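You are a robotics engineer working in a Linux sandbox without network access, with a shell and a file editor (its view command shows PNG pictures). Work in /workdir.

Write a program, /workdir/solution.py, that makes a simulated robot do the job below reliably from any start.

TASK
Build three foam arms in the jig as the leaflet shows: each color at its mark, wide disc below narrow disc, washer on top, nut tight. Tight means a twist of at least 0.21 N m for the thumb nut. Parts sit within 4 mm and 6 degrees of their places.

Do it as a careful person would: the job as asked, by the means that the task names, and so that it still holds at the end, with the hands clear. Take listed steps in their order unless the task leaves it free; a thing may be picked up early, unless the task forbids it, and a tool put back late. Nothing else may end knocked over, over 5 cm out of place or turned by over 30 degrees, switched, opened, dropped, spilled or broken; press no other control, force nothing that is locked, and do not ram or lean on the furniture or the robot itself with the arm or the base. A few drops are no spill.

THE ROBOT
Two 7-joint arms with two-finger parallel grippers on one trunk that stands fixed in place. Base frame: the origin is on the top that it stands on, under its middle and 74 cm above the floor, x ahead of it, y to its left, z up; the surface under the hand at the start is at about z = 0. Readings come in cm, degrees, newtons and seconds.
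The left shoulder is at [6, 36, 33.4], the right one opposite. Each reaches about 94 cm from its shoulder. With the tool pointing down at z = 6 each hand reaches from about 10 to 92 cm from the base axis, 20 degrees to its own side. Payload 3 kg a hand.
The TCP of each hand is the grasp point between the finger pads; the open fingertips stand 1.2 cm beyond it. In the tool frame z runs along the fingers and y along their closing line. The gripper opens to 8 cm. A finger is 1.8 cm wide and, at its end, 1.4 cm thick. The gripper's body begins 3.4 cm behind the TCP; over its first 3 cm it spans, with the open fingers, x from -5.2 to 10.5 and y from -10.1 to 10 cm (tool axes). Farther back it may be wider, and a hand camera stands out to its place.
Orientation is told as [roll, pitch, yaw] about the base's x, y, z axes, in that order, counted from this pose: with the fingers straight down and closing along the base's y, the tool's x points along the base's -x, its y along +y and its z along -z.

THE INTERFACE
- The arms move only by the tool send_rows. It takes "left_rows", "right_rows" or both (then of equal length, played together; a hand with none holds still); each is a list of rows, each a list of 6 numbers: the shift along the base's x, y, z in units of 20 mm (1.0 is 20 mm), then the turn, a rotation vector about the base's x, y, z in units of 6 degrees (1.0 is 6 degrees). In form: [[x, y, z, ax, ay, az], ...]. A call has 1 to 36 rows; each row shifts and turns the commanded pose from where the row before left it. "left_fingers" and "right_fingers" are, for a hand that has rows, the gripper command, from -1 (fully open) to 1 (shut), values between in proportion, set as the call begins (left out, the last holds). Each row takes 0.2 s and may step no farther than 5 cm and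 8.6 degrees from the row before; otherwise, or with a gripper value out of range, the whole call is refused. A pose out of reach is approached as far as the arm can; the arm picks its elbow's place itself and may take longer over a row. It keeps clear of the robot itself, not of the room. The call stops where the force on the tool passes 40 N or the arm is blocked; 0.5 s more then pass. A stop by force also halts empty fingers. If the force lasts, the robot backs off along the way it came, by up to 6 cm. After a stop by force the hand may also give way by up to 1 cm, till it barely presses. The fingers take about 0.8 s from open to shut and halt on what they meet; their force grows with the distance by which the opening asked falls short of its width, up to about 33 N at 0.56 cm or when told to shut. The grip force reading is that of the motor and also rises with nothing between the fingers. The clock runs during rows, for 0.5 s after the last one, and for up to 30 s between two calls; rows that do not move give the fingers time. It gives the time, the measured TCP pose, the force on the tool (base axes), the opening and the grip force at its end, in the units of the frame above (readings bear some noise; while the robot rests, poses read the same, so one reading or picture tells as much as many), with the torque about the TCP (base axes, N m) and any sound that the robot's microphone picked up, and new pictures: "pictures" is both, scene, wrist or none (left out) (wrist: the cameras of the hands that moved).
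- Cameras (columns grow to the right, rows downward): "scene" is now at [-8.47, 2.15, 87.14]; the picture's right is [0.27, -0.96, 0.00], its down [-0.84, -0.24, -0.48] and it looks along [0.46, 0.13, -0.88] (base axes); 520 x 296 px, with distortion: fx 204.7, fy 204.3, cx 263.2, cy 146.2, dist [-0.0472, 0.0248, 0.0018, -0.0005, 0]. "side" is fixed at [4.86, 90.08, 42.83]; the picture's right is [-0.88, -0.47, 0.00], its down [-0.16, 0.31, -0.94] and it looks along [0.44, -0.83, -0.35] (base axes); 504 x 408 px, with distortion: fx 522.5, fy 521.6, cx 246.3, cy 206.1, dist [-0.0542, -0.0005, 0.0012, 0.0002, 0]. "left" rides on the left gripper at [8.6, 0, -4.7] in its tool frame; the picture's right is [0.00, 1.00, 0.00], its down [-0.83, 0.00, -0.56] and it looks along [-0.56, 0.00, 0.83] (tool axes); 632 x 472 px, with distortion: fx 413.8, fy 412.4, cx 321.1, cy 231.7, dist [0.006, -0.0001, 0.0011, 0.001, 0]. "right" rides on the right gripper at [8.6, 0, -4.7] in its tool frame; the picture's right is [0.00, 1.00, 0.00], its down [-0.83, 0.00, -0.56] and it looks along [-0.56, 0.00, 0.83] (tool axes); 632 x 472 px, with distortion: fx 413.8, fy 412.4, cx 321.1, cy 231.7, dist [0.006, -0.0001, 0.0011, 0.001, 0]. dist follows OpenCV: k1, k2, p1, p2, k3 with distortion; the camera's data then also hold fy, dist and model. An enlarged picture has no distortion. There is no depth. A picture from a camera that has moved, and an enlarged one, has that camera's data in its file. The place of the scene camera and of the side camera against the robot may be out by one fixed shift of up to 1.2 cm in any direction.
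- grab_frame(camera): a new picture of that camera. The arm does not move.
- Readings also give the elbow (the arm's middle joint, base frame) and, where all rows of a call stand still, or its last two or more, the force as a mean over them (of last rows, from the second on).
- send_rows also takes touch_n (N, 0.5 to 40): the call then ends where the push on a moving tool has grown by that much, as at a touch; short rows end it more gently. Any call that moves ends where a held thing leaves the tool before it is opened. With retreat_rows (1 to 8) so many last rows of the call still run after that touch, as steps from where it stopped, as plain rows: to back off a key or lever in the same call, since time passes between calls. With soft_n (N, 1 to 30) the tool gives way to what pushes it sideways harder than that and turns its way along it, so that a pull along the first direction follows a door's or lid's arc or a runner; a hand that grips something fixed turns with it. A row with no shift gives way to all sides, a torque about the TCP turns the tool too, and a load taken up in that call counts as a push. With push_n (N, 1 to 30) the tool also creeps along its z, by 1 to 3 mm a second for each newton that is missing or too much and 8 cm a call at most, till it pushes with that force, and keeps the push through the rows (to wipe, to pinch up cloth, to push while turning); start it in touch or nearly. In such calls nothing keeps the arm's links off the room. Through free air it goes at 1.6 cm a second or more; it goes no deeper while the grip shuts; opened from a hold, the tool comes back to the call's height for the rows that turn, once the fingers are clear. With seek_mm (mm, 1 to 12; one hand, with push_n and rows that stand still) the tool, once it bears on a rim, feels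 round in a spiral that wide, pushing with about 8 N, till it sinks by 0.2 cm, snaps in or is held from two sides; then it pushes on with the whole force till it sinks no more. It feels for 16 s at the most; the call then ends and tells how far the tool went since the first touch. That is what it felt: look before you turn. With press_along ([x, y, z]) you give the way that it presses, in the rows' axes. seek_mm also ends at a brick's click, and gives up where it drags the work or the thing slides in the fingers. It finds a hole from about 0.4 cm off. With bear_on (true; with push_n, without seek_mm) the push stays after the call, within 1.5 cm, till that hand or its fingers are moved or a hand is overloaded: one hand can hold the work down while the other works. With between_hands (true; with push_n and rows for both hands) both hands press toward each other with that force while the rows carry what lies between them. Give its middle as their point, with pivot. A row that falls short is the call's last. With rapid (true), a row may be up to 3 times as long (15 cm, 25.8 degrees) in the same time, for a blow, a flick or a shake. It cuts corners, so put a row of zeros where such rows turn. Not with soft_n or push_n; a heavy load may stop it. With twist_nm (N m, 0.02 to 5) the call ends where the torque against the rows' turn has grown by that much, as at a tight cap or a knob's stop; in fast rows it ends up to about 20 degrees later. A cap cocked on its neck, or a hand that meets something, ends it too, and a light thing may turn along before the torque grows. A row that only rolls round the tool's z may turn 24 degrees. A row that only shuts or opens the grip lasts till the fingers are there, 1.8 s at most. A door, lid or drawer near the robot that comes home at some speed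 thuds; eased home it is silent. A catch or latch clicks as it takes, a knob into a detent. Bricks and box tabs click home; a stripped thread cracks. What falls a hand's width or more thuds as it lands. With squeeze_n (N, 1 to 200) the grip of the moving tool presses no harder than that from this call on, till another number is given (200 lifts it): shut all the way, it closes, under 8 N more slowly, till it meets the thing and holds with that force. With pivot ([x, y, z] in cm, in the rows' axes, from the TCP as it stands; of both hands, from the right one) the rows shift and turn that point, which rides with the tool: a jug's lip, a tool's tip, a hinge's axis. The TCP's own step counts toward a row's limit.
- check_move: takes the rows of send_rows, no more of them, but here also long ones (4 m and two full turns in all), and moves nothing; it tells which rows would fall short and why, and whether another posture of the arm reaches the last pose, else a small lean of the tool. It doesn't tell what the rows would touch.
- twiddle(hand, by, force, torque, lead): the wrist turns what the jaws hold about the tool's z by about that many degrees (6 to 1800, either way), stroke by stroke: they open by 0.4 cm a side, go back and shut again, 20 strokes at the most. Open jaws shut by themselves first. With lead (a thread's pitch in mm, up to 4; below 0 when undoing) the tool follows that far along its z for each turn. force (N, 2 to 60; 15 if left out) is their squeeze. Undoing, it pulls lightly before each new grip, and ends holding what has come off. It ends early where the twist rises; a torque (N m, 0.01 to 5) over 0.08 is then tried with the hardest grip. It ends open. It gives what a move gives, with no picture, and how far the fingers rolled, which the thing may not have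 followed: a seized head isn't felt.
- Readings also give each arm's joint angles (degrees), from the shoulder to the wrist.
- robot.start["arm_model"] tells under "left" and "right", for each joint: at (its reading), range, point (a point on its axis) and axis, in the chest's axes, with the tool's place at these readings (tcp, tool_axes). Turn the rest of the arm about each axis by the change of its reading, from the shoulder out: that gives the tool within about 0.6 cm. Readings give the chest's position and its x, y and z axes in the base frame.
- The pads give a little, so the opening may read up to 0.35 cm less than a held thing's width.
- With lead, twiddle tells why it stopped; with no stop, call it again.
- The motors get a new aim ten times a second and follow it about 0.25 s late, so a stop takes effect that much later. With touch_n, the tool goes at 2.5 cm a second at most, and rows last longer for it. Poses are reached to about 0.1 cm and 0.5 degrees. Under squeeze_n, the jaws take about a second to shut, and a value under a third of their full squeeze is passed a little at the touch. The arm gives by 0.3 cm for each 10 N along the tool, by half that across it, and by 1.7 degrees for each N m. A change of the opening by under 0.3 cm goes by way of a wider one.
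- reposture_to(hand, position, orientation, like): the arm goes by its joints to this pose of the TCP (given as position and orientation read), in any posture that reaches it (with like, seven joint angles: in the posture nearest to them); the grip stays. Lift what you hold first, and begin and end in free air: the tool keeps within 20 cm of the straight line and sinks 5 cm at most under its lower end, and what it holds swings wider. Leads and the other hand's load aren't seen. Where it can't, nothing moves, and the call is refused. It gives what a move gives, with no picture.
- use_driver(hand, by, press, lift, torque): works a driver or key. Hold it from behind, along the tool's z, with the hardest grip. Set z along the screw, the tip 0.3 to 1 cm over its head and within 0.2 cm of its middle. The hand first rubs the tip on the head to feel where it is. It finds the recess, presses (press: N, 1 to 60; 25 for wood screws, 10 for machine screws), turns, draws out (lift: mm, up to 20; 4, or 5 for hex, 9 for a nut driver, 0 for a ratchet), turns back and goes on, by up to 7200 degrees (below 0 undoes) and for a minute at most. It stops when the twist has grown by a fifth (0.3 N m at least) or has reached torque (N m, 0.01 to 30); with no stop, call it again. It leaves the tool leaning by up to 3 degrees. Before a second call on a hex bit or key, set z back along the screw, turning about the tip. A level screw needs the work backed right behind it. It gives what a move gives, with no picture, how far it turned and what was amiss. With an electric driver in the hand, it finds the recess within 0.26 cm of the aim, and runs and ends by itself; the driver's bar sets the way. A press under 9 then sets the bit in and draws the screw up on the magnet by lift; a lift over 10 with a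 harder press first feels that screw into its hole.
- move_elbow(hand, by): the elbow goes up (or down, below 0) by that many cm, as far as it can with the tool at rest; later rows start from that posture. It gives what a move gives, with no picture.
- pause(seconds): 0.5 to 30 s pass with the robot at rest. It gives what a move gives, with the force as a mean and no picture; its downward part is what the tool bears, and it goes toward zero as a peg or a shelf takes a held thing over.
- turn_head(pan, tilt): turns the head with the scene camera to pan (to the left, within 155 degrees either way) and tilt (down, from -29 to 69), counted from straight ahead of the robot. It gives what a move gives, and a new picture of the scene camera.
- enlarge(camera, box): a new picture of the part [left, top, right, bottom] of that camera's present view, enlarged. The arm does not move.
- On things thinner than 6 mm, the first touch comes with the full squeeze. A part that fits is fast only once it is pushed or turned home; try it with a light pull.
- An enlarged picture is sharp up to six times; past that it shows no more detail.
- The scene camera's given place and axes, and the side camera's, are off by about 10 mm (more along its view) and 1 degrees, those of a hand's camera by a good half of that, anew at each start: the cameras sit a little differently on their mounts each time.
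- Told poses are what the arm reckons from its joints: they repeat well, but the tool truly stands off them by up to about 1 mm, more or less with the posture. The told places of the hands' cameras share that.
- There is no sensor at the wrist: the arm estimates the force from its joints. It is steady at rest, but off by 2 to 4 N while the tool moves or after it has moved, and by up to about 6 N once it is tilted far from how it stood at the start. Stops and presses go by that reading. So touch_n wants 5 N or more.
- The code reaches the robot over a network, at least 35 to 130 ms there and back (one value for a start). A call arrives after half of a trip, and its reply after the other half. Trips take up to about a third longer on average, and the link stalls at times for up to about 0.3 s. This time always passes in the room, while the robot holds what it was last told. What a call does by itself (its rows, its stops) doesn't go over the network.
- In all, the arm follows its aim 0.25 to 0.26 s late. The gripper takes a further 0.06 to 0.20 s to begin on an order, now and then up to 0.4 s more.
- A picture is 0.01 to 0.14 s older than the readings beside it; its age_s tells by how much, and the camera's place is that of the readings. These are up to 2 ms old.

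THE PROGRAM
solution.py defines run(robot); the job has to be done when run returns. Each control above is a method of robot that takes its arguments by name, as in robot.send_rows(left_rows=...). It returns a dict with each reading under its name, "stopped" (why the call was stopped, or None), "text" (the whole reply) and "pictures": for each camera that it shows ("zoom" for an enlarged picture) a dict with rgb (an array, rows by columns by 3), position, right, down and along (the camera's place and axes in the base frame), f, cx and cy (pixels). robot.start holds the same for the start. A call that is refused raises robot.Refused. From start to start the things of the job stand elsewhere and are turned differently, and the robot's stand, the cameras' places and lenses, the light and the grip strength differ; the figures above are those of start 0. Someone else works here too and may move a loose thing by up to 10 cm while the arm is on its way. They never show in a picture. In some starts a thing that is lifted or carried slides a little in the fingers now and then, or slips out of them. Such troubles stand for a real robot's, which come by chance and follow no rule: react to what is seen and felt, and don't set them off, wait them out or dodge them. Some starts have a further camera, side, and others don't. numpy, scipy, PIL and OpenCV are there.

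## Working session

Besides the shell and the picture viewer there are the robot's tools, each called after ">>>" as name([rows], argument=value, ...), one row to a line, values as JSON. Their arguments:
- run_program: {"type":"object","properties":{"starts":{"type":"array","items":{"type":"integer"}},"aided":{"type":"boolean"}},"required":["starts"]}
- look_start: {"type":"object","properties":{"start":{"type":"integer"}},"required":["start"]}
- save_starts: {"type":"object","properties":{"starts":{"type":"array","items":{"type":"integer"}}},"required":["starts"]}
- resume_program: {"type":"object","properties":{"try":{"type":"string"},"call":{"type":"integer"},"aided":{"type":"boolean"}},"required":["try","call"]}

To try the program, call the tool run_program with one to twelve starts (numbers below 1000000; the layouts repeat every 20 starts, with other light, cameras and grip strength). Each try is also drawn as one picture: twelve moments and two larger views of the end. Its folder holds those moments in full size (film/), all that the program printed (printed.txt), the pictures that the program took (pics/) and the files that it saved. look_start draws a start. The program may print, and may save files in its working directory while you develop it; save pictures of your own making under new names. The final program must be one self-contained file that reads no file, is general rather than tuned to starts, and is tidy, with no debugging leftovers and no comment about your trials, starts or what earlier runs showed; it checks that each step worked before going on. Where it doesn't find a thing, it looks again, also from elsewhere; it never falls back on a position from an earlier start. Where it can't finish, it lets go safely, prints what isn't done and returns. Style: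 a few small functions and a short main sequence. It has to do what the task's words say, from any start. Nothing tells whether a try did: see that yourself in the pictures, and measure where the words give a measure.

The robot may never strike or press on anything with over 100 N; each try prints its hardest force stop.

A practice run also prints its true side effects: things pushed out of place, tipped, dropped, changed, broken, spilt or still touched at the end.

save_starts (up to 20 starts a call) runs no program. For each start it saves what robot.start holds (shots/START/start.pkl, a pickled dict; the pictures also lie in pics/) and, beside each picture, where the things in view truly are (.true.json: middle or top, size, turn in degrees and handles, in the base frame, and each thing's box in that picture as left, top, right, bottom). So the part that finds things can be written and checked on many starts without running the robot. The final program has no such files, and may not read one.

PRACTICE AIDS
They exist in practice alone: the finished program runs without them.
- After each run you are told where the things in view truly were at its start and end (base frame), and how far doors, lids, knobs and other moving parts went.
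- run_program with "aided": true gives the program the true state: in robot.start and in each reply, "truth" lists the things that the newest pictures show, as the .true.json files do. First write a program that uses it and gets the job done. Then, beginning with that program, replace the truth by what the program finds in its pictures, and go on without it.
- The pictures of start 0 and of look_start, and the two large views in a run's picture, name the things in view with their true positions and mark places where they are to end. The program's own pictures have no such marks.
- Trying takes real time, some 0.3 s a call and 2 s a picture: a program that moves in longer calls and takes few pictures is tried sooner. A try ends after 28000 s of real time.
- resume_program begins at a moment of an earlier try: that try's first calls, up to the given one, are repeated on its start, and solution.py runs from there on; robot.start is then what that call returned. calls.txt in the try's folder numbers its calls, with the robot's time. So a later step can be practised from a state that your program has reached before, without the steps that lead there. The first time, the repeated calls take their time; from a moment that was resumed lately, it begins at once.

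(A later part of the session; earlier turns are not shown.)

```bash
cd /workdir && cat src/d_arm.py src/e_cell.py
```

```text
# ---------------------------------------------------------------- the arms' shape and reach

PARKED = {  # the right arm waits high up, the left one at the side with its camera on the jig
    'right': (0, -30, 0, 85, 0, 125, 0), 'left': (-48, -38, -24, 133, 5, 104, -136)}
LINKS = np.array([  # spheres: joint, distance along its axis, distance along joint 6's, radius
    (2, 0, 0, 7.3), (3, -6.5, 0, 6.8), (3, 6.5, 0, 6.8), (4, -28, 0, 7), (4, -19, 0, 6.5),
    (4, -10, 6, 5.5), (4, 0, 8, 6), (4, 0, 0, 6.3), (6, -13, 0, 6.3), (6, -7, 0, 6), (6, -2.5, 0, 5.5)])
PALM = np.array(  # spheres in tool axes: x, y, z, radius
    [(x * (1.0 if abs(y) > 8 else 1.5), y, -4.9, 1.8) for x in (-1, 0, 1) for y in np.linspace(-8.4, 8.4, 11)]
    + [(0, y, -7.6, 3.6) for y in np.linspace(-7, 7, 5)]
    + [(-3.7, y, -4.9, 1.8) for y in (-1.5, 0, 1.5)]
    + [(8.3, y, -5.7, 2.7) for y in (-1, 1)] + [(5, 0, -7, 2.6), (10, 0, -8, 3)])
FINGER = np.array([(x, y, z, r) for x in (-0.6, 0.6) for y, z, r in
                   ((0.3, 0.9, 0.3), (1.15, 0.9, 0.3), (0.75, 0.2, 0.7))]
                  + [(0, 1.1, -1, 1.15), (0, 1.6, -2.5, 1.6)])


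def hand_spheres(opening):
    finger = FINGER + [0, opening / 2, 0, 0]
    return np.concatenate([PALM, finger, finger * [1, -1, 1, 1]])


def carried(spheres, places, axes):
    """The centres of spheres given in tool axes, for many tool poses."""
    return places[:, None] + spheres[:, :3] @ axes.transpose(0, 2, 1)


def rotation_vectors(matrices):
    sine = (matrices[:, [2, 0, 1], [1, 2, 0]] - matrices[:, [1, 2, 0], [2, 0, 1]]) / 2
    cosine = (np.trace(matrices, axis1=1, axis2=2) - 1) / 2
    return unit(sine) * np.arctan2(np.linalg.norm(sine, axis=1), cosine)[:, None]


def pose_in(readings, name):
    axes = Rotation.from_euler('xyz', readings[name + '_orientation'], degrees=True).as_matrix()
    return np.array(readings[name + '_position'], float), axes @ TOOL_DOWN


class Arm:
    """One arm's kinematics, and what is known of its hand camera."""

    def __init__(self, start, name):
        model, chest = start['arm_model'][name], np.array(start['chest position'])
        self.name, self.parked = name, np.array(PARKED[name], float)
        self.rest, (self.low, self.high) = np.array(model['at']), np.array(model['range']).T
        self.points, self.hinges = np.array(model['point']) + chest, unit(np.array(model['axis']))
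        self.sense = np.sign(self.hinges[0, 2])  # one arm is the mirror image of the other
        self.tcp, self.tool = np.array(model['tcp']) + chest, np.array(model['tool_axes']).T
        place, axes = pose_in(start, name)
        camera = start['pictures'][name]
        self.lens, self.sight = (camera['position'] - place) @ axes, np.array(camera['along']) @ axes
        self.mount, self.cast, self.jig = np.zeros(6), np.zeros(2), None

    def chain(self, joints):
        """For many postures: the tool's place and axes, and each joint's point and axis."""
        axes, shift = np.tile(np.eye(3), (len(joints), 1, 1)), np.zeros((len(joints), 3))
        points, hinges = [], []
        for point, hinge, bend in zip(self.points, self.hinges, np.radians(joints - self.rest).T):
            points.append(axes @ point + shift)
            hinges.append(axes @ hinge)
            cross, bend = np.cross(np.eye(3), hinge), bend[:, None, None]
            axes = axes @ (np.eye(3) + np.sin(bend) * cross + (1 - np.cos(bend)) * (cross @ cross))
            shift = points[-1] - axes @ point
        return axes @ self.tcp + shift, axes @ self.tool, np.stack(points, 1), np.stack(hinges, 1)

    def solve(self, places, axes, joints, rounds, ease=0.0):
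        """Postures for many poses, and which were reached; `ease` draws joints off their limits."""
        elbow = joints[:, 2]
        for left in range(rounds, 0, -1):
            tcp, tool, points, hinges = self.chain(joints)
            miss = np.c_[places - tcp, 20 * rotation_vectors(axes @ tool.transpose(0, 2, 1))]
            effect = np.concatenate([np.cross(hinges, tcp[:, None] - points), 20 * hinges], 2)
            wish = np.clip(joints, self.low + 25, self.high - 25) - joints
            wish[:, 2] = elbow - joints[:, 2]
            wish = np.radians(wish) * ease * (left > 6)
            rest = miss[:, :, None] - effect.transpose(0, 2, 1) @ wish[:, :, None]
            gram = effect.transpose(0, 2, 1) @ effect + 2 * np.eye(6)
            step = wish + (effect @ np.linalg.solve(gram, rest))[:, :, 0]
            step *= 0.4 / np.maximum(abs(step).max(1, keepdims=True), 0.4)
            joints = np.clip(joints + np.degrees(step), self.low + 2, self.high - 2)
        return joints, np.linalg.norm(miss, axis=1) < 0.05

    def seeds(self, places, twists):
        """Elbow-up postures that face the places, with given twists of elbow, forearm and wrist."""
        away = places - self.points[0]
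        joints = np.tile([0.0, 10, 0, 125, 0, 55, 0], (len(places), 1))
        joints[:, 2::2] = twists
        joints[:, 0] = np.degrees(np.arctan2(away[:, 1], away[:, 0])) * self.sense - twists[:, 0]
        return joints

    def links(self, joints):
        _, _, points, hinges = self.chain(joints)
        joint = LINKS[:, 0].astype(int)
        offsets = hinges[:, joint] * LINKS[:, 1:2] + hinges[:, 5:6] * LINKS[:, 2:3]
        return points[:, joint] + self.sense * offsets

    def strain(self, joints):
        """A cost for postures near a limit, reaching across or with a twisted elbow."""
        margin = np.minimum(joints - self.low, self.high - joints)
        across = np.maximum(joints[:, 0] - 30, 0)
        twist = np.where(abs(joints[:, 2]) < 75, abs(joints[:, 2]), np.inf)
        return ((np.maximum(14 - margin, 0) ** 2).sum(1) + across + twist) / 25


# ---------------------------------------------------------------- room to move

AMPLE = 9.0


def box(frame, middle, half):
    return frame.point(*middle), frame.axes, np.array(half, float), False


def post(middle, radius, half_height, axes=np.eye(3)):
    return np.array(middle, float), axes, np.array([radius, radius, half_height]), True


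def solids_of(part):
    return [post(part.centre + part.axis * (low + high) / 2, radius, (high - low) / 2, part.axes)
            for radius, low, high in part.sections()]


def floors(jig):
    return [box(jig, (-1, 0, top - 50), (half_x, half_y, 50)) for top, half_x, half_y in FLOORS]


def fixtures(jig, leaflet):
    """The sockets, the leaflet, and the walls ahead and to the right with room to spare."""
    panel = leaflet.point(0, 0, 0.5) + leaflet.axes @ LEAFLET_AXES @ [6, 0, 14.7]
    return [box(jig, (0, y, 0), (1.45, 1.45, SOCKET_TOP)) for y in SOCKETS] + [
        (panel, leaflet.axes @ LEAFLET_AXES, np.array([6.2, 21.3, 15.8]), False),
        box(leaflet, (14, 0, 0), (6, 21.3, 13)),
        box(jig, (88, 0, 0), (50, 500, 500)), box(jig, (0, -116, 0), (500, 50, 500))]


def cradle(spindle):
    """The two bars of the rack under a spindle that lies in it."""
    frame = Frame(spindle.centre * [1, 1, 0], np.degrees(np.arctan2(spindle.axis[1], spindle.axis[0])))
    return [box(frame, (station, 0, 0), (0.9, 3.3, 4.0)) for station in (-6.7, 4.5)]


def gaps(solids, centres, radii):
    """For each set of spheres, its least distance from the solids, as far as that matters."""
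    least = np.full(len(centres), AMPLE)
    low, high = centres.min((0, 1)), centres.max((0, 1))
    for middle, axes, half, is_round in solids:
        if np.linalg.norm(middle.clip(low, high) - middle) > np.linalg.norm(half) + radii.max() + AMPLE:
            continue
        x, y, z = np.moveaxis(abs((centres - middle) @ axes), -1, 0)
        over = np.array([np.hypot(x, y) - half[0], z - half[2]] if is_round
                        else [x - half[0], y - half[1], z - half[2]])
        distance = np.sqrt((np.maximum(over, 0) ** 2).sum(0)) + np.minimum(over.max(0), 0)
        least = np.minimum(least, (distance - radii).min(-1))
    return least


# ---------------------------------------------------------------- the robot and what it knows

STILL = [0.0] * 6
HOVER = 24.0


class Cell:
    """The robot, with one arm at work and the other parked, and the things around it."""

    def __init__(self, robot):
        self.robot, self.now = robot, robot.start
        self.arms = [Arm(robot.start, name) for name in ('right', 'left')]
        self.jig = Frame(np.array([36.0, 15, 0]), 0.0)  # until seen: the walls as near as may be
        self.leaflet, self.slots, self.marks = None, [], {}
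        self.outlook = None  # the whole view of the parked left hand
        self.loose, self.stacks, self.held = [], {colour: [] for colour in COLOURS}, None
        self.tried = []  # the routes of all grasps so far
        self.begun = None  # the colour and step for which a part was last picked up
        self.random = np.random.default_rng(0)

    def reading(self, name):
        return self.now[f'{self.arm.name}_{name}']

    def pose(self):
        return pose_in(self.now, self.arm.name)

    def joints(self):
        return np.array(self.reading('joint angles'), float)

    def call(self, control, **arguments):
        try:
            self.now = getattr(self.robot, control)(**arguments)
        except self.robot.Refused as refusal:
            raise Setback(f'{control} was refused: {refusal}') from None
        if self.held and self.reading('grip_width') < width_of(self.held.kind) - 0.8:
            kind, self.held = self.held.kind, None
            raise Setback(f'the {kind} slipped out of the fingers')

    def rows(self, rows, opening=None, **options):
        if opening is not None:
            options[self.arm.name + '_fingers'] = 1 - min(opening, 8) / 4
        options[self.arm.name + '_rows'] = [[float(value) for value in row] for row in rows]
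        self.call('send_rows', **options)

    def move(self, place, axes, step=4.8, **options):
        """Goes straight toward a pose."""
        here, now = self.pose()
        shift, rotation = place - here, turn_of(axes @ now.T)
        count = min(int(max(np.linalg.norm(shift) / step, np.linalg.norm(rotation) / 8)) + 1, 36)
        self.rows([np.r_[shift / 2, rotation / 6] / count] * count, **options)

    def go(self, place, axes, **options):
        """Goes straight to a pose, and checks that the hand got there."""
        self.move(place, axes, **options)
        (here, now), stopped = self.pose(), self.now['stopped']
        if (np.linalg.norm(place - here) > (0.3 if stopped else 0.8)
                or np.linalg.norm(turn_of(axes @ now.T)) > 3):
            raise Setback(f'the hand fell short of its aim ({stopped or "no stop"})')

    def grip(self, opening, squeeze=200):
        self.rows([STILL], opening, squeeze_n=squeeze)

    def look(self):
        """A picture of the hand camera; unless a part is held, the fingers are masked."""
        picture = self.robot.grab_frame(camera=self.arm.name)['pictures'][self.arm.name]
        return self.view_of(picture)

    def enlarge(self, view, point, radius):
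        """An enlarged picture of what lies within a radius of a point in the present view."""
        reply = self.robot.enlarge(camera=self.arm.name, box=view.area(point, radius))
        return self.view_of(reply['pictures']['zoom'])

    def look_across(self, point, radius):
        """An enlarged picture of a point over the jig, by the camera of the parked left hand."""
        reply = self.robot.enlarge(camera='left', box=self.outlook.area(point, radius))
        return View(reply['pictures']['zoom'], self.outlook.mount, self.outlook.cast)

    def view_of(self, picture):
        view, (place, axes) = View(picture, self.arm.mount, self.arm.cast), self.pose()
        finger = np.array([(x, self.reading('grip_width') / 2 + y, z) for x in (-1.2, 1.2)
                           for y, z in ((-0.2, 1.4), (1.7, 1.4), (-0.2, -3.4), (4, -3.4))])
        for side in () if self.held else (-1, 1):
            view.hide(place + finger * [1, side, 1] @ axes.T)
        return view

    def seated(self, colour, step):
        """The part of a step as it should sit, where the working arm reckons the jig to be."""
        jig = self.arm.jig or self.jig
        return Part(step.format(colour), jig.point(0, self.marks[colour], STEPS[step]), jig.axes)

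    def obstacles(self, arm, but=None):
        """What an arm must keep clear of, floors aside; `but` is a loose part or a stack's colour."""
        leaflets = [self.leaflet] if self.leaflet else [
            Frame(self.jig.point(17, y, 0), self.jig.yaw) for y in (-25, 5)]
        parts = [part for part in self.loose if part is not but] + [
            self.seated(colour, step) for colour in COLOURS if colour != but for step in self.stacks[colour]]
        other, = (each for each in self.arms if each is not arm)
        (links,), ((tcp,), (tool,), _, _) = other.links(other.parked[None]), other.chain(other.parked[None])
        return ([solid for leaflet in leaflets for solid in fixtures(self.jig, leaflet)]
                + [solid for slot in self.slots for solid in cradle(slot)]
                + [solid for part in parts for solid in solids_of(part)]
                + [post(each.points[0] * [1, 1, 0], 10.2, 42) for each in self.arms]
                + [post((0, 0, 0), 5, 90), post(other.points[0], 8, 30), post(tcp - 5 * tool[:, 2], 11, 7, tool)]
                + [post(centre, radius, radius) for centre, radius in zip(links, LINKS[:, 3])])


def width_of(kind):
    return 2 * (SLEEVE[0] if kind == 'spindle' else ROUND[kind][0])


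# ---------------------------------------------------------------- choosing and making a way

@dataclass(eq=False)
class Route:
    """Tool axes and places: the arm travels to the first stop and goes on by straight moves."""
    cost: float
    axes: np.ndarray
    stops: list
    joints: np.ndarray = None
    arm: Arm = None


def hand_gaps(solids, routes, spheres):
    """For each route, the hand's least distance from the solids along it."""
    stops = np.array([route.stops for route in routes])
    stops = np.concatenate([stops] + [stops[:, 1:] + share * (stops[:, :-1] - stops[:, 1:])
                                      for share in (0.2, 0.5)], 1)
    axes = np.repeat([route.axes for route in routes], stops.shape[1], 0)
    centres = carried(spheres, stops.reshape(-1, 3), axes)
    return gaps(solids, centres, spheres[:, 3]).reshape(len(routes), -1).min(1)


def best_posture(cell, arm, routes, costs, solids, wound):
    """The cheapest of the routes that an arm can follow, with its posture at the first stop."""
    far_back = (arm.low[6] + arm.high[6]) / 2 - arm.sense * 140
    forearms = (0,) if routes[0].axes[2, 2] < -0.5 else (0, -110, 110)
    twists = list(itertools.product((0, 35, -35), forearms, [far_back] if wound else (-150, -45, 60)))
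    which = np.repeat(np.arange(len(routes)), len(twists))
    axes, costs = np.array([route.axes for route in routes])[which], costs[which]
    stops = np.array([route.stops for route in routes])[which].transpose(1, 0, 2)
    joints = arm.seeds(stops[-1], np.tile(twists, (len(routes), 1)))
    joints, _ = arm.solve(stops[-1], axes, joints, 35, ease=0.3)
    worst = np.zeros(len(which))
    for places in [*stops[:0:-1], *np.linspace(stops[1 % len(stops)], stops[0], 4)[1:]]:
        joints, reached = arm.solve(places, axes, joints, 5)
        gap = np.where(reached, gaps(solids, arm.links(joints), LINKS[:, 3]), -1)
        worst = np.maximum(worst, np.where(gap > 0, arm.strain(joints) + np.maximum(3 - gap, 0), np.inf))
    costs = costs + worst + (abs(joints - cell.joints()).max(1) / 150 if arm is cell.arm else 1.5)
    if wound:
        costs[abs(joints[:, 6] - far_back) > 9] = np.inf
    best = costs.argmin()
    route = routes[which[best]]
    return Route(costs[best], route.axes, route.stops, joints[best], arm)


def choose(cell, routes, opening, arms, but=None, wound=False):
    """The cheapest route that one of the arms can follow without touching anything, or None.

    `wound` asks for the wrist to be turned far back, ready to tighten a nut.
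    """
    routes = sorted(routes, key=lambda route: route.cost)
    best, spheres = Route(np.inf, None, None), hand_spheres(opening)
    touchable = floors(cell.jig) + [solid for step in cell.stacks.get(but, [])
                                    for solid in solids_of(cell.seated(but, step))]
    for first in range(0, len(routes), 48):
        if routes[first].cost + 2.5 > best.cost:
            break
        batch = routes[first:first + 48]
        batch = list(itertools.compress(batch, hand_gaps(touchable, batch, spheres) > 0.1))
        for arm in arms if batch else ():
            solids = cell.obstacles(arm, but)
            gap = hand_gaps(solids, batch, spheres)
            costs = np.array([route.cost for route in batch]) + 3 * np.maximum(1.0 - gap, 0)
            clear = gap > 0.1
            if clear.any():
                found = best_posture(cell, arm, list(itertools.compress(batch, clear)), costs[clear],
                                     solids + floors(cell.jig), wound)
                best = min(best, found, key=lambda route: route.cost)
    return best if best.arm else None


def clearances(cell, solids, joints):
    """For many postures of the working arm: the tool's place, and the gap round arm, hand and load."""
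    spheres = hand_spheres(8)
    if cell.held:
        load = cell.held.surface(16)
        spheres = np.r_[spheres, np.c_[load, np.full(len(load), 0.6)]]
    places, axes = cell.arm.chain(joints)[:2]
    return places, np.minimum(gaps(solids, carried(spheres, places, axes), spheres[:, 3]),
                              gaps(solids, cell.arm.links(joints), LINKS[:, 3]))


def can_swing(cell, solids, start, goal):
    """Whether the joints may go straight between two postures."""
    places, gap = clearances(cell, solids, np.linspace(start, goal, int(abs(goal - start).max() / 5) + 5))
    stray = np.linalg.norm(places - np.linspace(places[0], places[-1], len(places)), axis=1).max()
    sag, at_ends = min(places[[0, -1], 2]) - places[:, 2].min(), min(gap[[0, -1]])
    return gap.min() > min(2.5, at_ends / 2, at_ends - 0.3) and stray < 16 and sag < 3.5


def waypoints(cell, solids, start, goal):
    """Free postures above and around the straight way between two others."""
    between = np.linspace(start, goal, 7).repeat(16, 0)
    places, axes = cell.arm.chain(between)[:2]
    places[:, 2] = np.maximum(places[:, 2], HOVER) + cell.random.uniform(3, 22, len(places))
    places[:, :2] += cell.random.normal(0, 5, (len(places), 2))
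    joints = cell.arm.solve(places, axes, between + cell.random.normal(0, 6, between.shape), 8)[0]
    return joints[clearances(cell, solids, joints)[1] > 3]


def way_to(cell, goal):
    """Postures that lead to a goal, by way of others where the straight way is not clear."""
    start, solids = cell.joints(), cell.obstacles(cell.arm) + floors(cell.jig)
    if can_swing(cell, solids, start, goal):
        return [goal]
    nodes = np.r_[[start, goal], waypoints(cell, solids, start, goal)]
    lengths, known = (abs(nodes[:, None] - nodes).max(2) + 40) ** 1.3, set()
    lengths[0, 1] = lengths[1, 0] = np.inf
    for _ in range(300):
        distance, onward = dijkstra(lengths, indices=1, return_predecessors=True)
        if np.isinf(distance[0]):
            break
        way = [0]
        while way[-1] != 1:
            way.append(onward[way[-1]])
        for a, b in set(zip(way, way[1:])) - known:
            if not can_swing(cell, solids, nodes[a], nodes[b]):
                lengths[a, b] = lengths[b, a] = np.inf
                break
            known.add((a, b))
        else:
            return nodes[way[1:]]
    raise Setback('no clear way was found')


def travel(cell, arm, goal):
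    """Takes an arm to a posture, after parking the other one."""
    if arm is not cell.arm:
        travel(cell, cell.arm, cell.arm.parked)
        cell.arm = arm
    if abs(goal - cell.joints()).max() < 1:
        return
    for joints in way_to(cell, goal):
        (place,), (axes,) = arm.chain(joints[None])[:2]
        orientation = Rotation.from_matrix(axes @ TOOL_DOWN).as_euler('xyz', degrees=True)
        cell.call('reposture_to', hand=arm.name, position=place.tolist(),
                  orientation=orientation.tolist(), like=joints.tolist())
        if np.linalg.norm(cell.pose()[0] - place) > 1.5:
            raise Setback(f'the arm was held up: {cell.now["stopped"]}')


def rise(cell):
    """Lifts the hand straight up, clear of the parts or as far as the arm reaches."""
    place, axes = cell.pose()
    if place[2] < HOVER - 1:
        places = np.linspace(np.r_[place[:2], HOVER], place, 8)
        reached = cell.arm.solve(places, axes[None], np.tile(cell.joints(), (8, 1)), 12)[1]
        cell.move(places[reached.argmax()], axes)
```

```bash
cd /workdir && cat src/f_task.py
```

```text
# ---------------------------------------------------------------- looking around

def look_from(cell, point, distance, slant, headings, arms):
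    """Aims a hand camera at a point from the first heading that will do, and takes a picture."""
    routes = []
    for rank, heading in enumerate(headings):
        axes = pointing_down(cell.jig.yaw + heading, angle(cell.arm.sight, UP) - slant)
        routes.append(Route(0.7 * rank, axes, [point - axes @ (cell.arm.lens + distance * cell.arm.sight)]))
    route = choose(cell, routes, 8, arms)
    if route is None:
        raise Setback('no arm can look there')
    travel(cell, route.arm, route.joints)
    if cell.reading('grip_width') < 7.8:
        cell.grip(8)
    return cell.look()


def find_jig(cell, arm):
    for x, y in ((37, 5), (37, -12), (37, 22), (47, 5), (30, 5)):
        view = look_from(cell, np.array([x, y, PLATE_TOP]), 41, 6, (0, 20, -20), [arm])
        jig = spot_jig(view)
        if jig:
            return view, jig
    raise Setback('the jig was not found')


def calibrate(cell, arm):
    """Finds how a hand camera sits on its mount and where the jig is, from several sides."""
    view, jig = find_jig(cell, arm)
    cell.jig, arm.mount, _ = fit_jig([view], jig, np.zeros(6), (0.2, 1), (1.2, 0.8, 0.5, 0.3, 0.15))
    arm.cast = view.cast = colour_cast(view, cell.jig)
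    marks, views = read_marks(view, cell.jig), [view]
    for headings, slant in (((75, 60, 90, 45, 30), 34), ((0, 15, -15), 20), ((-75, -60, -90, -45, -30), 34)):
        views.append(look_from(cell, cell.jig.point(-1, 0, SOCKET_TOP), 22, slant, headings, [arm]))
    reaches = (1, 1, 0.7, 0.7, 0.4, 0.4, 0.2, 0.2, 0.1, 0.1, 0.05)
    jig, mount, share = fit_jig(views, cell.jig, np.zeros(6), (0.6, 1), reaches)
    if share < 0.45 or len(marks) < len(COLOURS):
        raise Setback('the jig was not made out clearly')
    cell.jig, cell.marks, arm.jig, arm.mount = jig, marks, jig, mount


def calibrate_outlook(cell):
    """Brings the view of the parked left hand into line with the right arm's reckoning of the jig."""
    right, left = cell.arms
    cell.outlook = View(cell.robot.grab_frame(camera='left')['pictures']['left'], left.mount, left.cast)
    view = cell.look_across(right.jig.point(-1, 0, PLATE_TOP), 9)
    _, mount, share = fit_jig([view], right.jig, left.mount, (0.15, 0.001), (0.5,) + NEAR_SEARCH)
    if share < 0.4:
        raise Setback('the jig was not made out from the side')
    cell.outlook.set_mount(mount)


def overview(cell, x, y, headings=(0, 15, -15, 30, -30), distance=41):
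    return look_from(cell, cell.jig.point(x, y, PLATE_TOP), distance, 6, headings, cell.arms)


def covers(view, part, point):
    """Whether a part lies on the line of sight through a point."""
    way = unit(point - view.eye)
    return any(np.linalg.norm(np.cross(part.centre + part.axis * z - view.eye, way)) < radius + 0.6
               for radius, low, high in part.sections() for z in np.linspace(low, high, 6))


def take_stock(cell, view):
    """Adds the loose parts that a picture shows in full, in place of what was known there."""
    def is_free(points):
        on_jig, on_leaflet = ((points - frame.origin) @ frame.axes for frame in (cell.jig, cell.leaflet))
        return ~((on_leaflet[..., 0] > -0.5) & (abs(on_leaflet[..., 1]) < 21.5)
                 | (abs(on_jig[..., 0]) < 2.2) & (abs(on_jig[..., 1]) < 11.5))

    def in_sight(part):
        return view.shows(view.project(part.surface())).mean() > 0.95

    settled = [cell.seated(colour, step) for colour in COLOURS for step in cell.stacks[colour]]
    settled += [part for part in cell.loose if not in_sight(part)]
    labels = [cell.jig.point(LABEL_X, y + shift, PLATE_TOP) for y in SOCKETS for shift in (-2, 0, 2)]
    for kind, point, way in sightings(view, is_free):
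        on_label = 'disc' in kind and np.linalg.norm(labels - point, axis=1).min() < 1.2
        if on_label or any(covers(view, part, point) for part in settled):
            continue
        part = identify(cell.enlarge(view, point, 11 if kind == 'spindle' else 4.5), cell.jig, kind, point, way)
        if part and in_sight(part):
            settled.append(part)
            cell.loose = [old for old in cell.loose if np.linalg.norm(old.centre - part.centre) > 2] + [part]


def survey(cell):
    """Looks over the whole board: the leaflet, the loose parts and the spindles' rack."""
    views = []
    for y in (27, 0, -27):
        views.append(overview(cell, 0, y))
        cell.leaflet = fit_leaflet(views, cell.jig)
        take_stock(cell, views[-1])
    cell.slots = [part for part in cell.loose if part.kind == 'spindle' and part.centre[2] > 3.1]


def find(cell, kind, count):
    """Seeks ever farther from the hand, until so many loose parts of a kind are known."""
    near, sweep = cell.pose()[0], [(0, y) for y in (-27, 0, 27)]
    wider = [(x, y) for x in (-10, 9) for y in (-42, -14, 14, 42)]
    outlooks = [(*spot, headings) for spots, headings in (
        (sweep, (0, 15, -15, 30, -30)), (wider, (0, 45, -45, 90, -90)), (sweep + wider, (70, -70, 120, -120, 180)))
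        for spot in sorted(spots, key=lambda spot: np.linalg.norm(cell.jig.point(*spot, 0) - near))]
    while sum(part.kind == kind for part in cell.loose) < count:
        if not outlooks:
            raise Setback(f'a {kind} was not found')
        try:
            take_stock(cell, overview(cell, *outlooks.pop(0)))
        except Setback as setback:
            print(f'Looking elsewhere: {setback}.')


# ---------------------------------------------------------------- picking up

DETOUR = 40


def approach(cost, axes, place):
    """The route to a grasp: from above, and over the last stretch along the fingers."""
    near = place - 6 * axes[:, 2]
    return Route(cost, axes, [np.r_[near[:2], HOVER], near, place])


def spindle_grasps(part):
    """Across the sleeve, with the camera over the thread."""
    level = np.array([part.axis, np.cross(-UP, part.axis), -UP]).T
    level[:, 1] = unit(level[:, 1])
    level[:, 2] = np.cross(level[:, 0], level[:, 1])
    for roll, lean, depth, back in itertools.product(range(-30, 31, 3), (10, 5), (0.4, 0.7), (0.7, 1.2, 2.5, 4)):
        axes = level @ turn(X * roll) @ turn(Y * -lean)
        cost = abs(roll) / 8 - lean / 10 + 2 * depth + back
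        yield approach(cost, axes, part.centre - back * part.axis - depth * axes[:, 2])


def round_grasps(part):
    """Across the rim, as nearly along the part's axis as there is room for."""
    ideal = {'washer': 1.0, 'nut': 0.75}.get(part.kind, 0.7)
    upright = part.axis * np.copysign(1, part.axis[2])
    frame = turn(UP * np.degrees(np.arctan2(upright[1], upright[0]))) @ turn(Y * part.tilt)
    for yaw, lean in itertools.product(range(0, 360, 15), range(-80, 81, 10)):
        axes = frame @ pointing_down(yaw, lean)
        slant = angle(axes[:, 2], -UP)
        if slant > 55 or abs(axes[2, 1]) > 0.2:
            continue
        for depth, aside in itertools.product({ideal, ideal + 0.15, 1.15}, (0, -0.4, 0.4)):
            cost = abs(lean) / 6 + slant / 25 + 6 * (depth - ideal) + 2 * abs(aside)
            cost += 10 * (part.kind == 'nut' and (lean != 0 or aside != 0 or depth > 1))
            yield approach(cost, axes, part.centre - axes @ [aside, 0, depth])


def refit(view, part):
    """A loose part measured anew from close by."""
    if part.kind == 'spindle':
        seen = fit_part(view, part, 0.3 * np.eye(3), part.axes.T[:2] * 2, NEAR_SEARCH)
    elif part.tilt < 1:
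        seen = fit_part(view, part, LEVEL_SHIFTS / 2, [], (0.5,) + NEAR_SEARCH)
    else:
        seen = fit_part(view, part, 0.25 * np.eye(3), part.axes.T[:2] * 5, (0.5,) + NEAR_SEARCH)
    if seen.share < 0.55 or np.linalg.norm(seen.centre - part.centre) > 0.9 or not has_colour(view, seen):
        raise Setback(f'the {part.kind} is no longer where it was')
    return seen


def opening_for(kind):
    return min(width_of(kind) + 1.6, 8)


def in_fingers(part, place, axes):
    """A part in tool axes once the fingers have centred it; a round one's z faces the palm."""
    held = part.into(place, axes)
    held.centre[1] = 0
    return held.moved(0, held.axes[:, 0] * 180) if part.kind != 'spindle' and held.axis[2] > 0 else held


def grasp_options(cell, arm, part, colour, step):
    """An arm's best grasps of a part; one that does not let it place the part costs a detour."""
    grasps = list((spindle_grasps if step == 'spindle' else round_grasps)(part))
    failed = [old.axes for old in cell.tried if np.linalg.norm(old.stops[2] - part.centre) < 2]
    for route in grasps:
        route.cost += cell.random.uniform(0, 0.5) + 6 * sum(abs(axes - route.axes).max() < 0.4 for axes in failed)
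    while route := choose(cell, grasps, opening_for(part.kind), [arm], but=part):
        onward = plan_placing(cell, arm, in_fingers(part, route.stops[2], route.axes), colour, step)
        route.cost += (onward.cost if onward else DETOUR) + 10 * (1 - part.share)
        yield route
        if onward or step != 'spindle' or arm.name == 'left':
            return
        grasps = [other for other in grasps if angle(other.axes[:, 1], route.axes[:, 1]) > 5]


def plan_pick(cell, colour, step):
    """The best route to a part for a step, and the part; the spindles still to come count too."""
    options = []
    for part in (part for part in cell.loose if part.kind == step.format(colour)):
        routes = [route for arm in cell.arms for route in grasp_options(cell, arm, part, colour, step)]
        if routes:
            options.append((min(routes, key=lambda route: route.cost), part))
    later = [other for other in cell.marks if other != colour and not cell.stacks[other]]
    for route, part in sorted(options, key=lambda option: option[0].cost) if later else ():
        then = copy.copy(cell)
        then.loose = [other for other in cell.loose if other is not part]
        then.stacks = {**cell.stacks, colour: [step]}
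        following, _ = plan_pick(then, later[0], step)
        if following and following.cost < DETOUR / 2:
            break
        route.cost += DETOUR
    return min(options, key=lambda option: option[0].cost, default=(None, None))


def close_in(cell, part, route):
    """Brings the open fingers round a part, once two pictures agree on where it lies."""
    place, axes = route.stops[2], route.axes
    cell.go(route.stops[1], axes, opening=8)
    for picture in range(4):
        before, part = part, refit(cell.look(), part)
        change = swing(before.axis, part.axis)
        place, axes = part.centre + change @ (place - before.centre), change @ axes
        if picture and np.linalg.norm(part.centre - before.centre) < 0.25:
            cell.go(place, axes, step=1, touch_n=12)
            return part
        cell.go(place - 4 * axes[:, 2], axes, opening=opening_for(part.kind))
    raise Setback(f'the {part.kind} does not lie still')


def pick(cell, colour, step):
    """Grasps a part for a step and lifts it."""
    kind = step.format(colour)
    find(cell, kind, sum(step.format(other) == kind and step not in cell.stacks[other] for other in COLOURS))
    route, part = plan_pick(cell, colour, step)
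    if route is None:
        cell.loose = [part for part in cell.loose if part.kind != kind]
        raise Setback(f'there is no room to grasp a {kind}')
    travel(cell, route.arm, route.joints)
    cell.loose.remove(part)
    cell.tried.append(route)
    part = close_in(cell, part, route)
    cell.grip(0)
    if abs(cell.reading('grip_width') - width_of(kind) + 0.1) > 0.3:
        cell.grip(opening_for(kind))
        raise Setback(f'the fingers did not close on the {kind}')
    place, axes = cell.pose()
    cell.held, cell.begun = in_fingers(part, place, axes), (colour, step)
    cell.move(place + 2 * UP, axes, step=1.5)
    if angle(axes[:, 2], -UP) > 12:
        cell.move(place + 2 * UP - 6 * axes[:, 2], axes)
    rise(cell)
    measure_held(cell)


def measure_held(cell):
    """Updates how the part lies in the fingers; it can slide and pivot between the pads."""
    view, (place, axes) = cell.look(), cell.pose()
    part, (x, y, z) = cell.held.out_of(place, axes), axes.T

    def fitted(guess, freedom):
        return fit_part(view, guess, [freedom * 0.15 * x, 0.05 * y, freedom * 0.15 * z],
                        [freedom * 2 * y, 0.5 * x, 0.5 * z], NEAR_SEARCH[2 - freedom:])

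    best = fitted(part, 1)
    if best.share < 0.8:
        slid = best_of([fitted(part.moved(-drop * UP, pivot * y), 2)
                        for drop in (0, 0.4, 0.8) for pivot in (-30, -15, 0, 15, 30)])
        best = slid if slid.share > best.share + 0.12 else best
    if best.share > 0.45:
        cell.held = best.into(place, axes)


def watch_spindle(cell):
    """Measures the spindle over the jig with both hands' cameras; its own cannot see the foot."""
    measure_held(cell)
    place, axes = cell.pose()
    part, across = cell.held.out_of(place, axes), axes[:, 1]
    view, sight = cell.look_across(part.centre, 8.5), axes @ unit(cell.held.centre - cell.arm.lens)
    shifts = [0.3 * sight, 0.08 * np.cross(sight, across), 0.1 * across]
    part = best_of([fit_part(view, part.moved(0, pivot * across), shifts, [4 * across, 0.5 * axes[:, 2]],
                             (0.5,) + NEAR_SEARCH) for pivot in (0, -7, 7)])
    if part.share > 0.4:
        cell.held = part.into(place, axes)


# ---------------------------------------------------------------- putting in place

def holding_at(held, centre, axes):
    """The tool pose that brings a held part to a pose."""
    tool = axes @ held.axes.T
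    return centre - tool @ held.centre, tool


def ways_into_socket(held, seat):
    for yaw, height in itertools.product(range(0, 360, 90), (HOVER + 5, HOVER - 4)):
        place, axes = holding_at(held, seat.centre, turn(UP * yaw) @ seat.axes)
        yield Route(height < HOVER, axes, [np.r_[place[:2], height], place, place - 5 * axes[:, 2]])


def ways_onto_spindle(held, seat):
    """Down to where a part is let go: as near its seat as there is room for the hand."""
    lowest = TIP_TOP + 0.1 if seat.kind == 'nut' else seat.centre[2] + 0.15
    highest = TIP_TOP + ROUND[seat.kind][1] / 2 - 0.5
    for yaw, height in itertools.product(range(0, 360, 15), np.arange(lowest, highest, 0.4)):
        place, axes = holding_at(held, np.r_[seat.centre[:2], height], turn(UP * yaw))
        yield Route(height - lowest, axes, [np.r_[place[:2], HOVER], place])


def plan_placing(cell, arm, held, colour, step):
    """The route on which an arm can put a part in its place with a given grasp, or None."""
    seat, opening, askew = cell.seated(colour, step), opening_for(held.kind), angle(held.axis, -UP)
    if step == 'spindle':
        return choose(cell, ways_into_socket(held, seat), opening, [arm]) if arm.name == 'right' else None
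    if step == 'nut' and (askew > 5 or abs(held.centre[0]) > 0.25 or held.centre[2] > 1.1):
        return None
    return choose(cell, ways_onto_spindle(held, seat), opening, [arm], colour, wound=step == 'nut')


def carry_over(cell, colour, step):
    """Takes the held part over its place, measuring it again there; gives the route on from there."""
    for _ in range(3):
        route, planned = plan_placing(cell, cell.arm, cell.held, colour, step), cell.held
        if route is None:
            break
        travel(cell, cell.arm, route.joints)
        (watch_spindle if step == 'spindle' else measure_held)(cell)
        if angle(planned.axis, cell.held.axis) < 3 and np.linalg.norm(planned.centre - cell.held.centre) < 0.3:
            return planned.out_of(route.stops[1], route.axes)
    lay_down(cell)
    raise Setback(f'the {planned.kind} lay badly in the fingers')


def let_go(cell):
    opening, cell.held = opening_for(cell.held.kind), None
    cell.grip(opening)


def ways_into_rack(cell):
    """To the free slots of the spindles' rack, the farthest from the robot preferred."""
    for slot, roll in itertools.product(cell.slots, range(0, 360, 90)):
        if all(np.linalg.norm(part.centre - slot.centre) > 3 for part in cell.loose):
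            place, axes = holding_at(cell.held, slot.centre + 0.1 * UP, slot.axes @ turn(UP * roll))
            yield Route(-slot.centre[0] / 2, axes, [np.r_[place[:2], HOVER], place])


def ways_onto_board(cell):
    """To free spots of the board, with the held part as flat as the hand allows."""
    spots = np.array([cell.jig.point(x, y, 2) for x in range(-14, 15, 2) for y in range(-31, 32, 2)])
    room = gaps(cell.obstacles(cell.arm) + floors(cell.jig)[:1], spots[:, None], np.zeros(1))
    merit = room - 0.06 * np.linalg.norm(spots - cell.jig.point(4, 0, 2), axis=1)
    for spot, yaw, lean in itertools.product(np.argsort(-merit)[:24:3], range(0, 360, 30), (0, 15, 30)):
        axis = pointing_down(yaw) @ cell.held.axis
        flat = unit(axis * [1, 1, 0]) if cell.held.kind == 'spindle' else UP
        axes = turn(unit(np.cross(axis, flat)) * max(angle(axis, flat) - lean, 0)) @ pointing_down(yaw)
        part = cell.held.out_of(np.zeros(3), axes)
        for spare in (0.15, 0.5, 1.0):
            place = np.r_[(spots[spot] - part.centre)[:2], BOARD_TOP + spare - part.bottom()]
            yield Route(lean / 8 + 2 * spare - merit[spot], axes, [np.r_[place[:2], HOVER], place])


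def lay_down(cell):
    """Puts the held part down where it can be grasped better."""
    kind = cell.held.kind
    route = ((kind == 'spindle' and choose(cell, ways_into_rack(cell), opening_for(kind), [cell.arm]))
             or choose(cell, ways_onto_board(cell), opening_for(kind), [cell.arm]))
    if not route:
        raise Setback(f'there is no room to put the {kind} down')
    travel(cell, cell.arm, route.joints)
    cell.go(route.stops[1] + 2 * UP, route.axes)
    cell.move(route.stops[1], route.axes, step=0.5, touch_n=8)
    let_go(cell)
    rise(cell)


def press(cell, force, rows=6, **options):
    cell.rows([STILL] * rows, push_n=force, press_along=[0, 0, -1], **options)


def held_height(cell):
    return cell.held.out_of(*cell.pose()).centre[2]


def line_up(cell, centre, axes):
    """Brings the held part to a pose exactly."""
    for _ in range(2):
        cell.go(*holding_at(cell.held, centre, axes))


def plug_in(cell, colour, step):
    """Stands the held spindle in its socket."""
    seat = carry_over(cell, colour, step)
    mouth = seat.centre + UP * (SOCKET_TOP - PLATE_TOP)
    cell.go(*holding_at(cell.held, mouth + 1.5 * UP, seat.axes))
    watch_spindle(cell)
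    line_up(cell, mouth + 0.3 * UP, seat.axes)
    sought = False
    for _ in range(6):
        before = held_height(cell)
        press(cell, 14, 10)
        if before - held_height(cell) < 0.1:
            if held_height(cell) < mouth[2] - 0.7 or sought:
                break
            press(cell, 12, 3, seek_mm=5)
            sought = True
        if held_height(cell) < seat.centre[2] + 0.12:
            break
    watch_spindle(cell)
    if held_height(cell) > seat.centre[2] + 0.35:
        raise Setback('the spindle did not go home')
    let_go(cell)
    place, axes = cell.pose()
    cell.go(place - 5 * axes[:, 2], axes)
    cell.grip(8)


def sight_stack(cell, view, colour, step):
    """The part of a step as seen on its spindle: at its seat's height, a nut anywhere on the thread."""
    part = cell.seated(colour, step)
    if cell.held:
        view.hide(cell.held.out_of(*cell.pose()).surface())
    if step != 'nut':
        return fit_part(view, part, LEVEL_SHIFTS / 2, [], NEAR_SEARCH)
    part.centre[:2] = tip_of(cell, view, colour, 'narrow {} disc')[:2]
    return best_of([fit_part(view, part.moved(UP * lift, np.zeros(3)), np.diag([0.06, 0.06, 0.3]), [], NEAR_SEARCH)
                    for lift in (0, 0.5, 1.0)])


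def tip_of(cell, view, colour, step):
    """Where a spindle's tip is, by the part of a step and the socket under it."""
    part, seat = sight_stack(cell, view, colour, step), cell.seated(colour, step)
    lean = (part.centre - seat.centre) * (part.share > 0.45)
    return np.r_[(seat.centre + lean * (1.3 if 'wide' in step or step == 'spindle' else 1))[:2], TIP_TOP]


def feel_for_tip(cell, centre, axes):
    """Presses the held part lightly on the tip, then ever farther around it, until it sinks."""
    hand = cell.pose()[1]
    for radius, bearing in [(0, 0)] + list(itertools.product((0.18, 0.34), (0, 180, 60, 240, 120, 300))):
        line_up(cell, centre + 0.35 * UP + turn(UP * bearing) @ unit(np.cross(UP, hand[:, 1])) * radius, axes)
        press(cell, 5, 5)
        if held_height(cell) < centre[2] - 0.35:
            return
    raise Setback(f'the {cell.held.kind} did not go onto the spindle')


def slide_on(cell, colour, step):
    """Puts the held disc, washer or nut over the tip, lowers it and lets it go."""
    goal = carry_over(cell, colour, step)
    tip = tip_of(cell, cell.look(), colour, cell.stacks[colour][-1])
    feel_for_tip(cell, tip + UP * ROUND[goal.kind][1] / 2, goal.axes)
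    if step != 'nut' and held_height(cell) > goal.centre[2] + 0.2:
        place, axes = cell.pose()
        cell.move(place + UP * (goal.centre[2] - held_height(cell)), axes, step=0.4, touch_n=7)
    let_go(cell)
    rise(cell)


def pictures_of(cell, point):
    """Pictures of a point over the jig: from where the hand is, then from other sides."""
    yield cell.look()
    rise(cell)
    for headings in ((0, 30, -30), (60, -60, 90, -90), (-60, -90, -120, 180, 150, 120)):
        yield look_from(cell, point, 22, 30, headings, [cell.arm])


def check_stack(cell, colour, step):
    """The part of a step as seen on its spindle, or None; notes what the stack holds."""
    seat = cell.seated(colour, step)
    if step not in cell.stacks[colour]:
        cell.stacks[colour].append(step)
    for view in pictures_of(cell, seat.centre):
        if view.shows(view.project(seat.surface())).mean() > 0.6:
            part = sight_stack(cell, view, colour, step)
            if part.share > 0.55 and np.linalg.norm((part.centre - seat.centre)[:2]) < 0.5:
                return part
    cell.stacks[colour].pop()
    return None


# ---------------------------------------------------------------- tightening

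STROKE_ROWS, ROW_ROLL = 12, 23.9
NUT_DEPTH, LIGHT_GRIP, TIGHT = 0.85, 10, 0.33  # cm beyond the TCP, N, N m


def roll(cell, share, **options):
    """Rolls the hand by a share of a stroke; a positive one tightens."""
    cell.rows([np.r_[0, 0, 0, cell.pose()[1][:, 2] * share * ROW_ROLL / 6]] * STROKE_ROWS, **options)


def take_nut(cell, centre, axes, squeeze):
    """Closes the upright hand on the nut on its spindle."""
    cell.go(centre + NUT_DEPTH * UP, swing(axes[:, 2], -UP) @ axes, opening=opening_for('nut'))
    cell.grip(0, squeeze)
    if abs(cell.reading('grip_width') - width_of('nut') + 0.1) > 0.3:
        cell.grip(opening_for('nut'))
        raise Setback('the fingers did not close on the nut on its spindle')


def run_down(cell, centre, axes):
    """Spins the nut down its thread with a light grip, which slips once the nut is seated."""
    heights = np.arange(centre[2], STEPS['nut'], -THREAD_LEAD * STROKE_ROWS * ROW_ROLL / 360)
    for stroke, height in enumerate(heights):
        take_nut(cell, np.r_[centre[:2], height], axes, LIGHT_GRIP)
        roll(cell, 1, **({} if stroke else {'push_n': 4}))
        cell.grip(opening_for('nut'))
        roll(cell, -1 if height > heights[-1] else -0.5)


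def twist_home(cell, centre):
    for _ in range(8):
        take_nut(cell, np.r_[centre[:2], STEPS['nut']], cell.pose()[1], 200)
        cell.call('twiddle', hand=cell.arm.name, by=150, force=33, torque=TIGHT, lead=10 * THREAD_LEAD)
        if 'rose to the torque' in cell.now['text']:
            return
    raise Setback('the nut did not come tight')


def tighten(cell, colour, nut):
    """Turns a nut that was seen on its spindle until it is tight, and checks that it is down."""
    route = plan_placing(cell, cell.arm, Part('nut', NUT_DEPTH * UP, TOOL_DOWN), colour, 'nut')
    if route is None:
        raise Setback('there is no room to turn the nut')
    travel(cell, cell.arm, route.joints)
    run_down(cell, nut.centre, route.axes)
    twist_home(cell, nut.centre)
    cell.grip(opening_for('nut'))
    rise(cell)
    nut = check_stack(cell, colour, 'nut')
    if nut is None or nut.centre[2] > STEPS['nut'] + 0.25:
        raise Setback('the nut is not down on its washer')


# ---------------------------------------------------------------- the job

PATIENCE = 500  # seconds for one step


def put_on(cell, colour, step):
    """Brings one part to its place, unless an earlier try has left it there, and checks it."""
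    part = not cell.held and cell.begun == (colour, step) and check_stack(cell, colour, step)
    if not part:
        if not cell.held:
            pick(cell, colour, step)
        (plug_in if step == 'spindle' else slide_on)(cell, colour, step)
        part = check_stack(cell, colour, step)
    if not part:
        raise Setback(f'the {step.format(colour)} was not seen in its place')
    if step == 'nut':
        tighten(cell, colour, part)
    rise(cell)


def insist(cell, action, *arguments, tries=10):
    """Does a step, and after a setback lifts the hand and tries again."""
    deadline = cell.now['clock'] + PATIENCE
    for left in range(tries, 0, -1):
        try:
            return action(cell, *arguments)
        except Setback as setback:
            print(f'At {cell.now["clock"]:.0f} s: {setback}.')
            if left == 1 or cell.now['clock'] > deadline:
                raise
        with contextlib.suppress(Setback):
            rise(cell)
            if cell.held is None:
                cell.grip(8)


def clear_hands(cell):
    """Puts down what is still held and parks the working arm."""
    if cell.held:
        lay_down(cell)
    rise(cell)
    travel(cell, cell.arm, cell.arm.parked)


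def run(robot):
    cell, to_do = Cell(robot), [(colour, step) for step in STEPS for colour in COLOURS]
    try:
        for arm in reversed(cell.arms):
            insist(cell, calibrate, arm, tries=3)
        insist(cell, calibrate_outlook, tries=3)
        insist(cell, survey, tries=3)
        for step, colour in itertools.product(STEPS, cell.marks):
            insist(cell, put_on, colour, step)
            to_do.remove((colour, step))
    except Setback:
        print('Not done:', ', '.join(f'{colour} {step.replace(" {}", "")}' for colour, step in to_do))
    with contextlib.suppress(Setback):
        insist(cell, clear_hands, tries=3)
```

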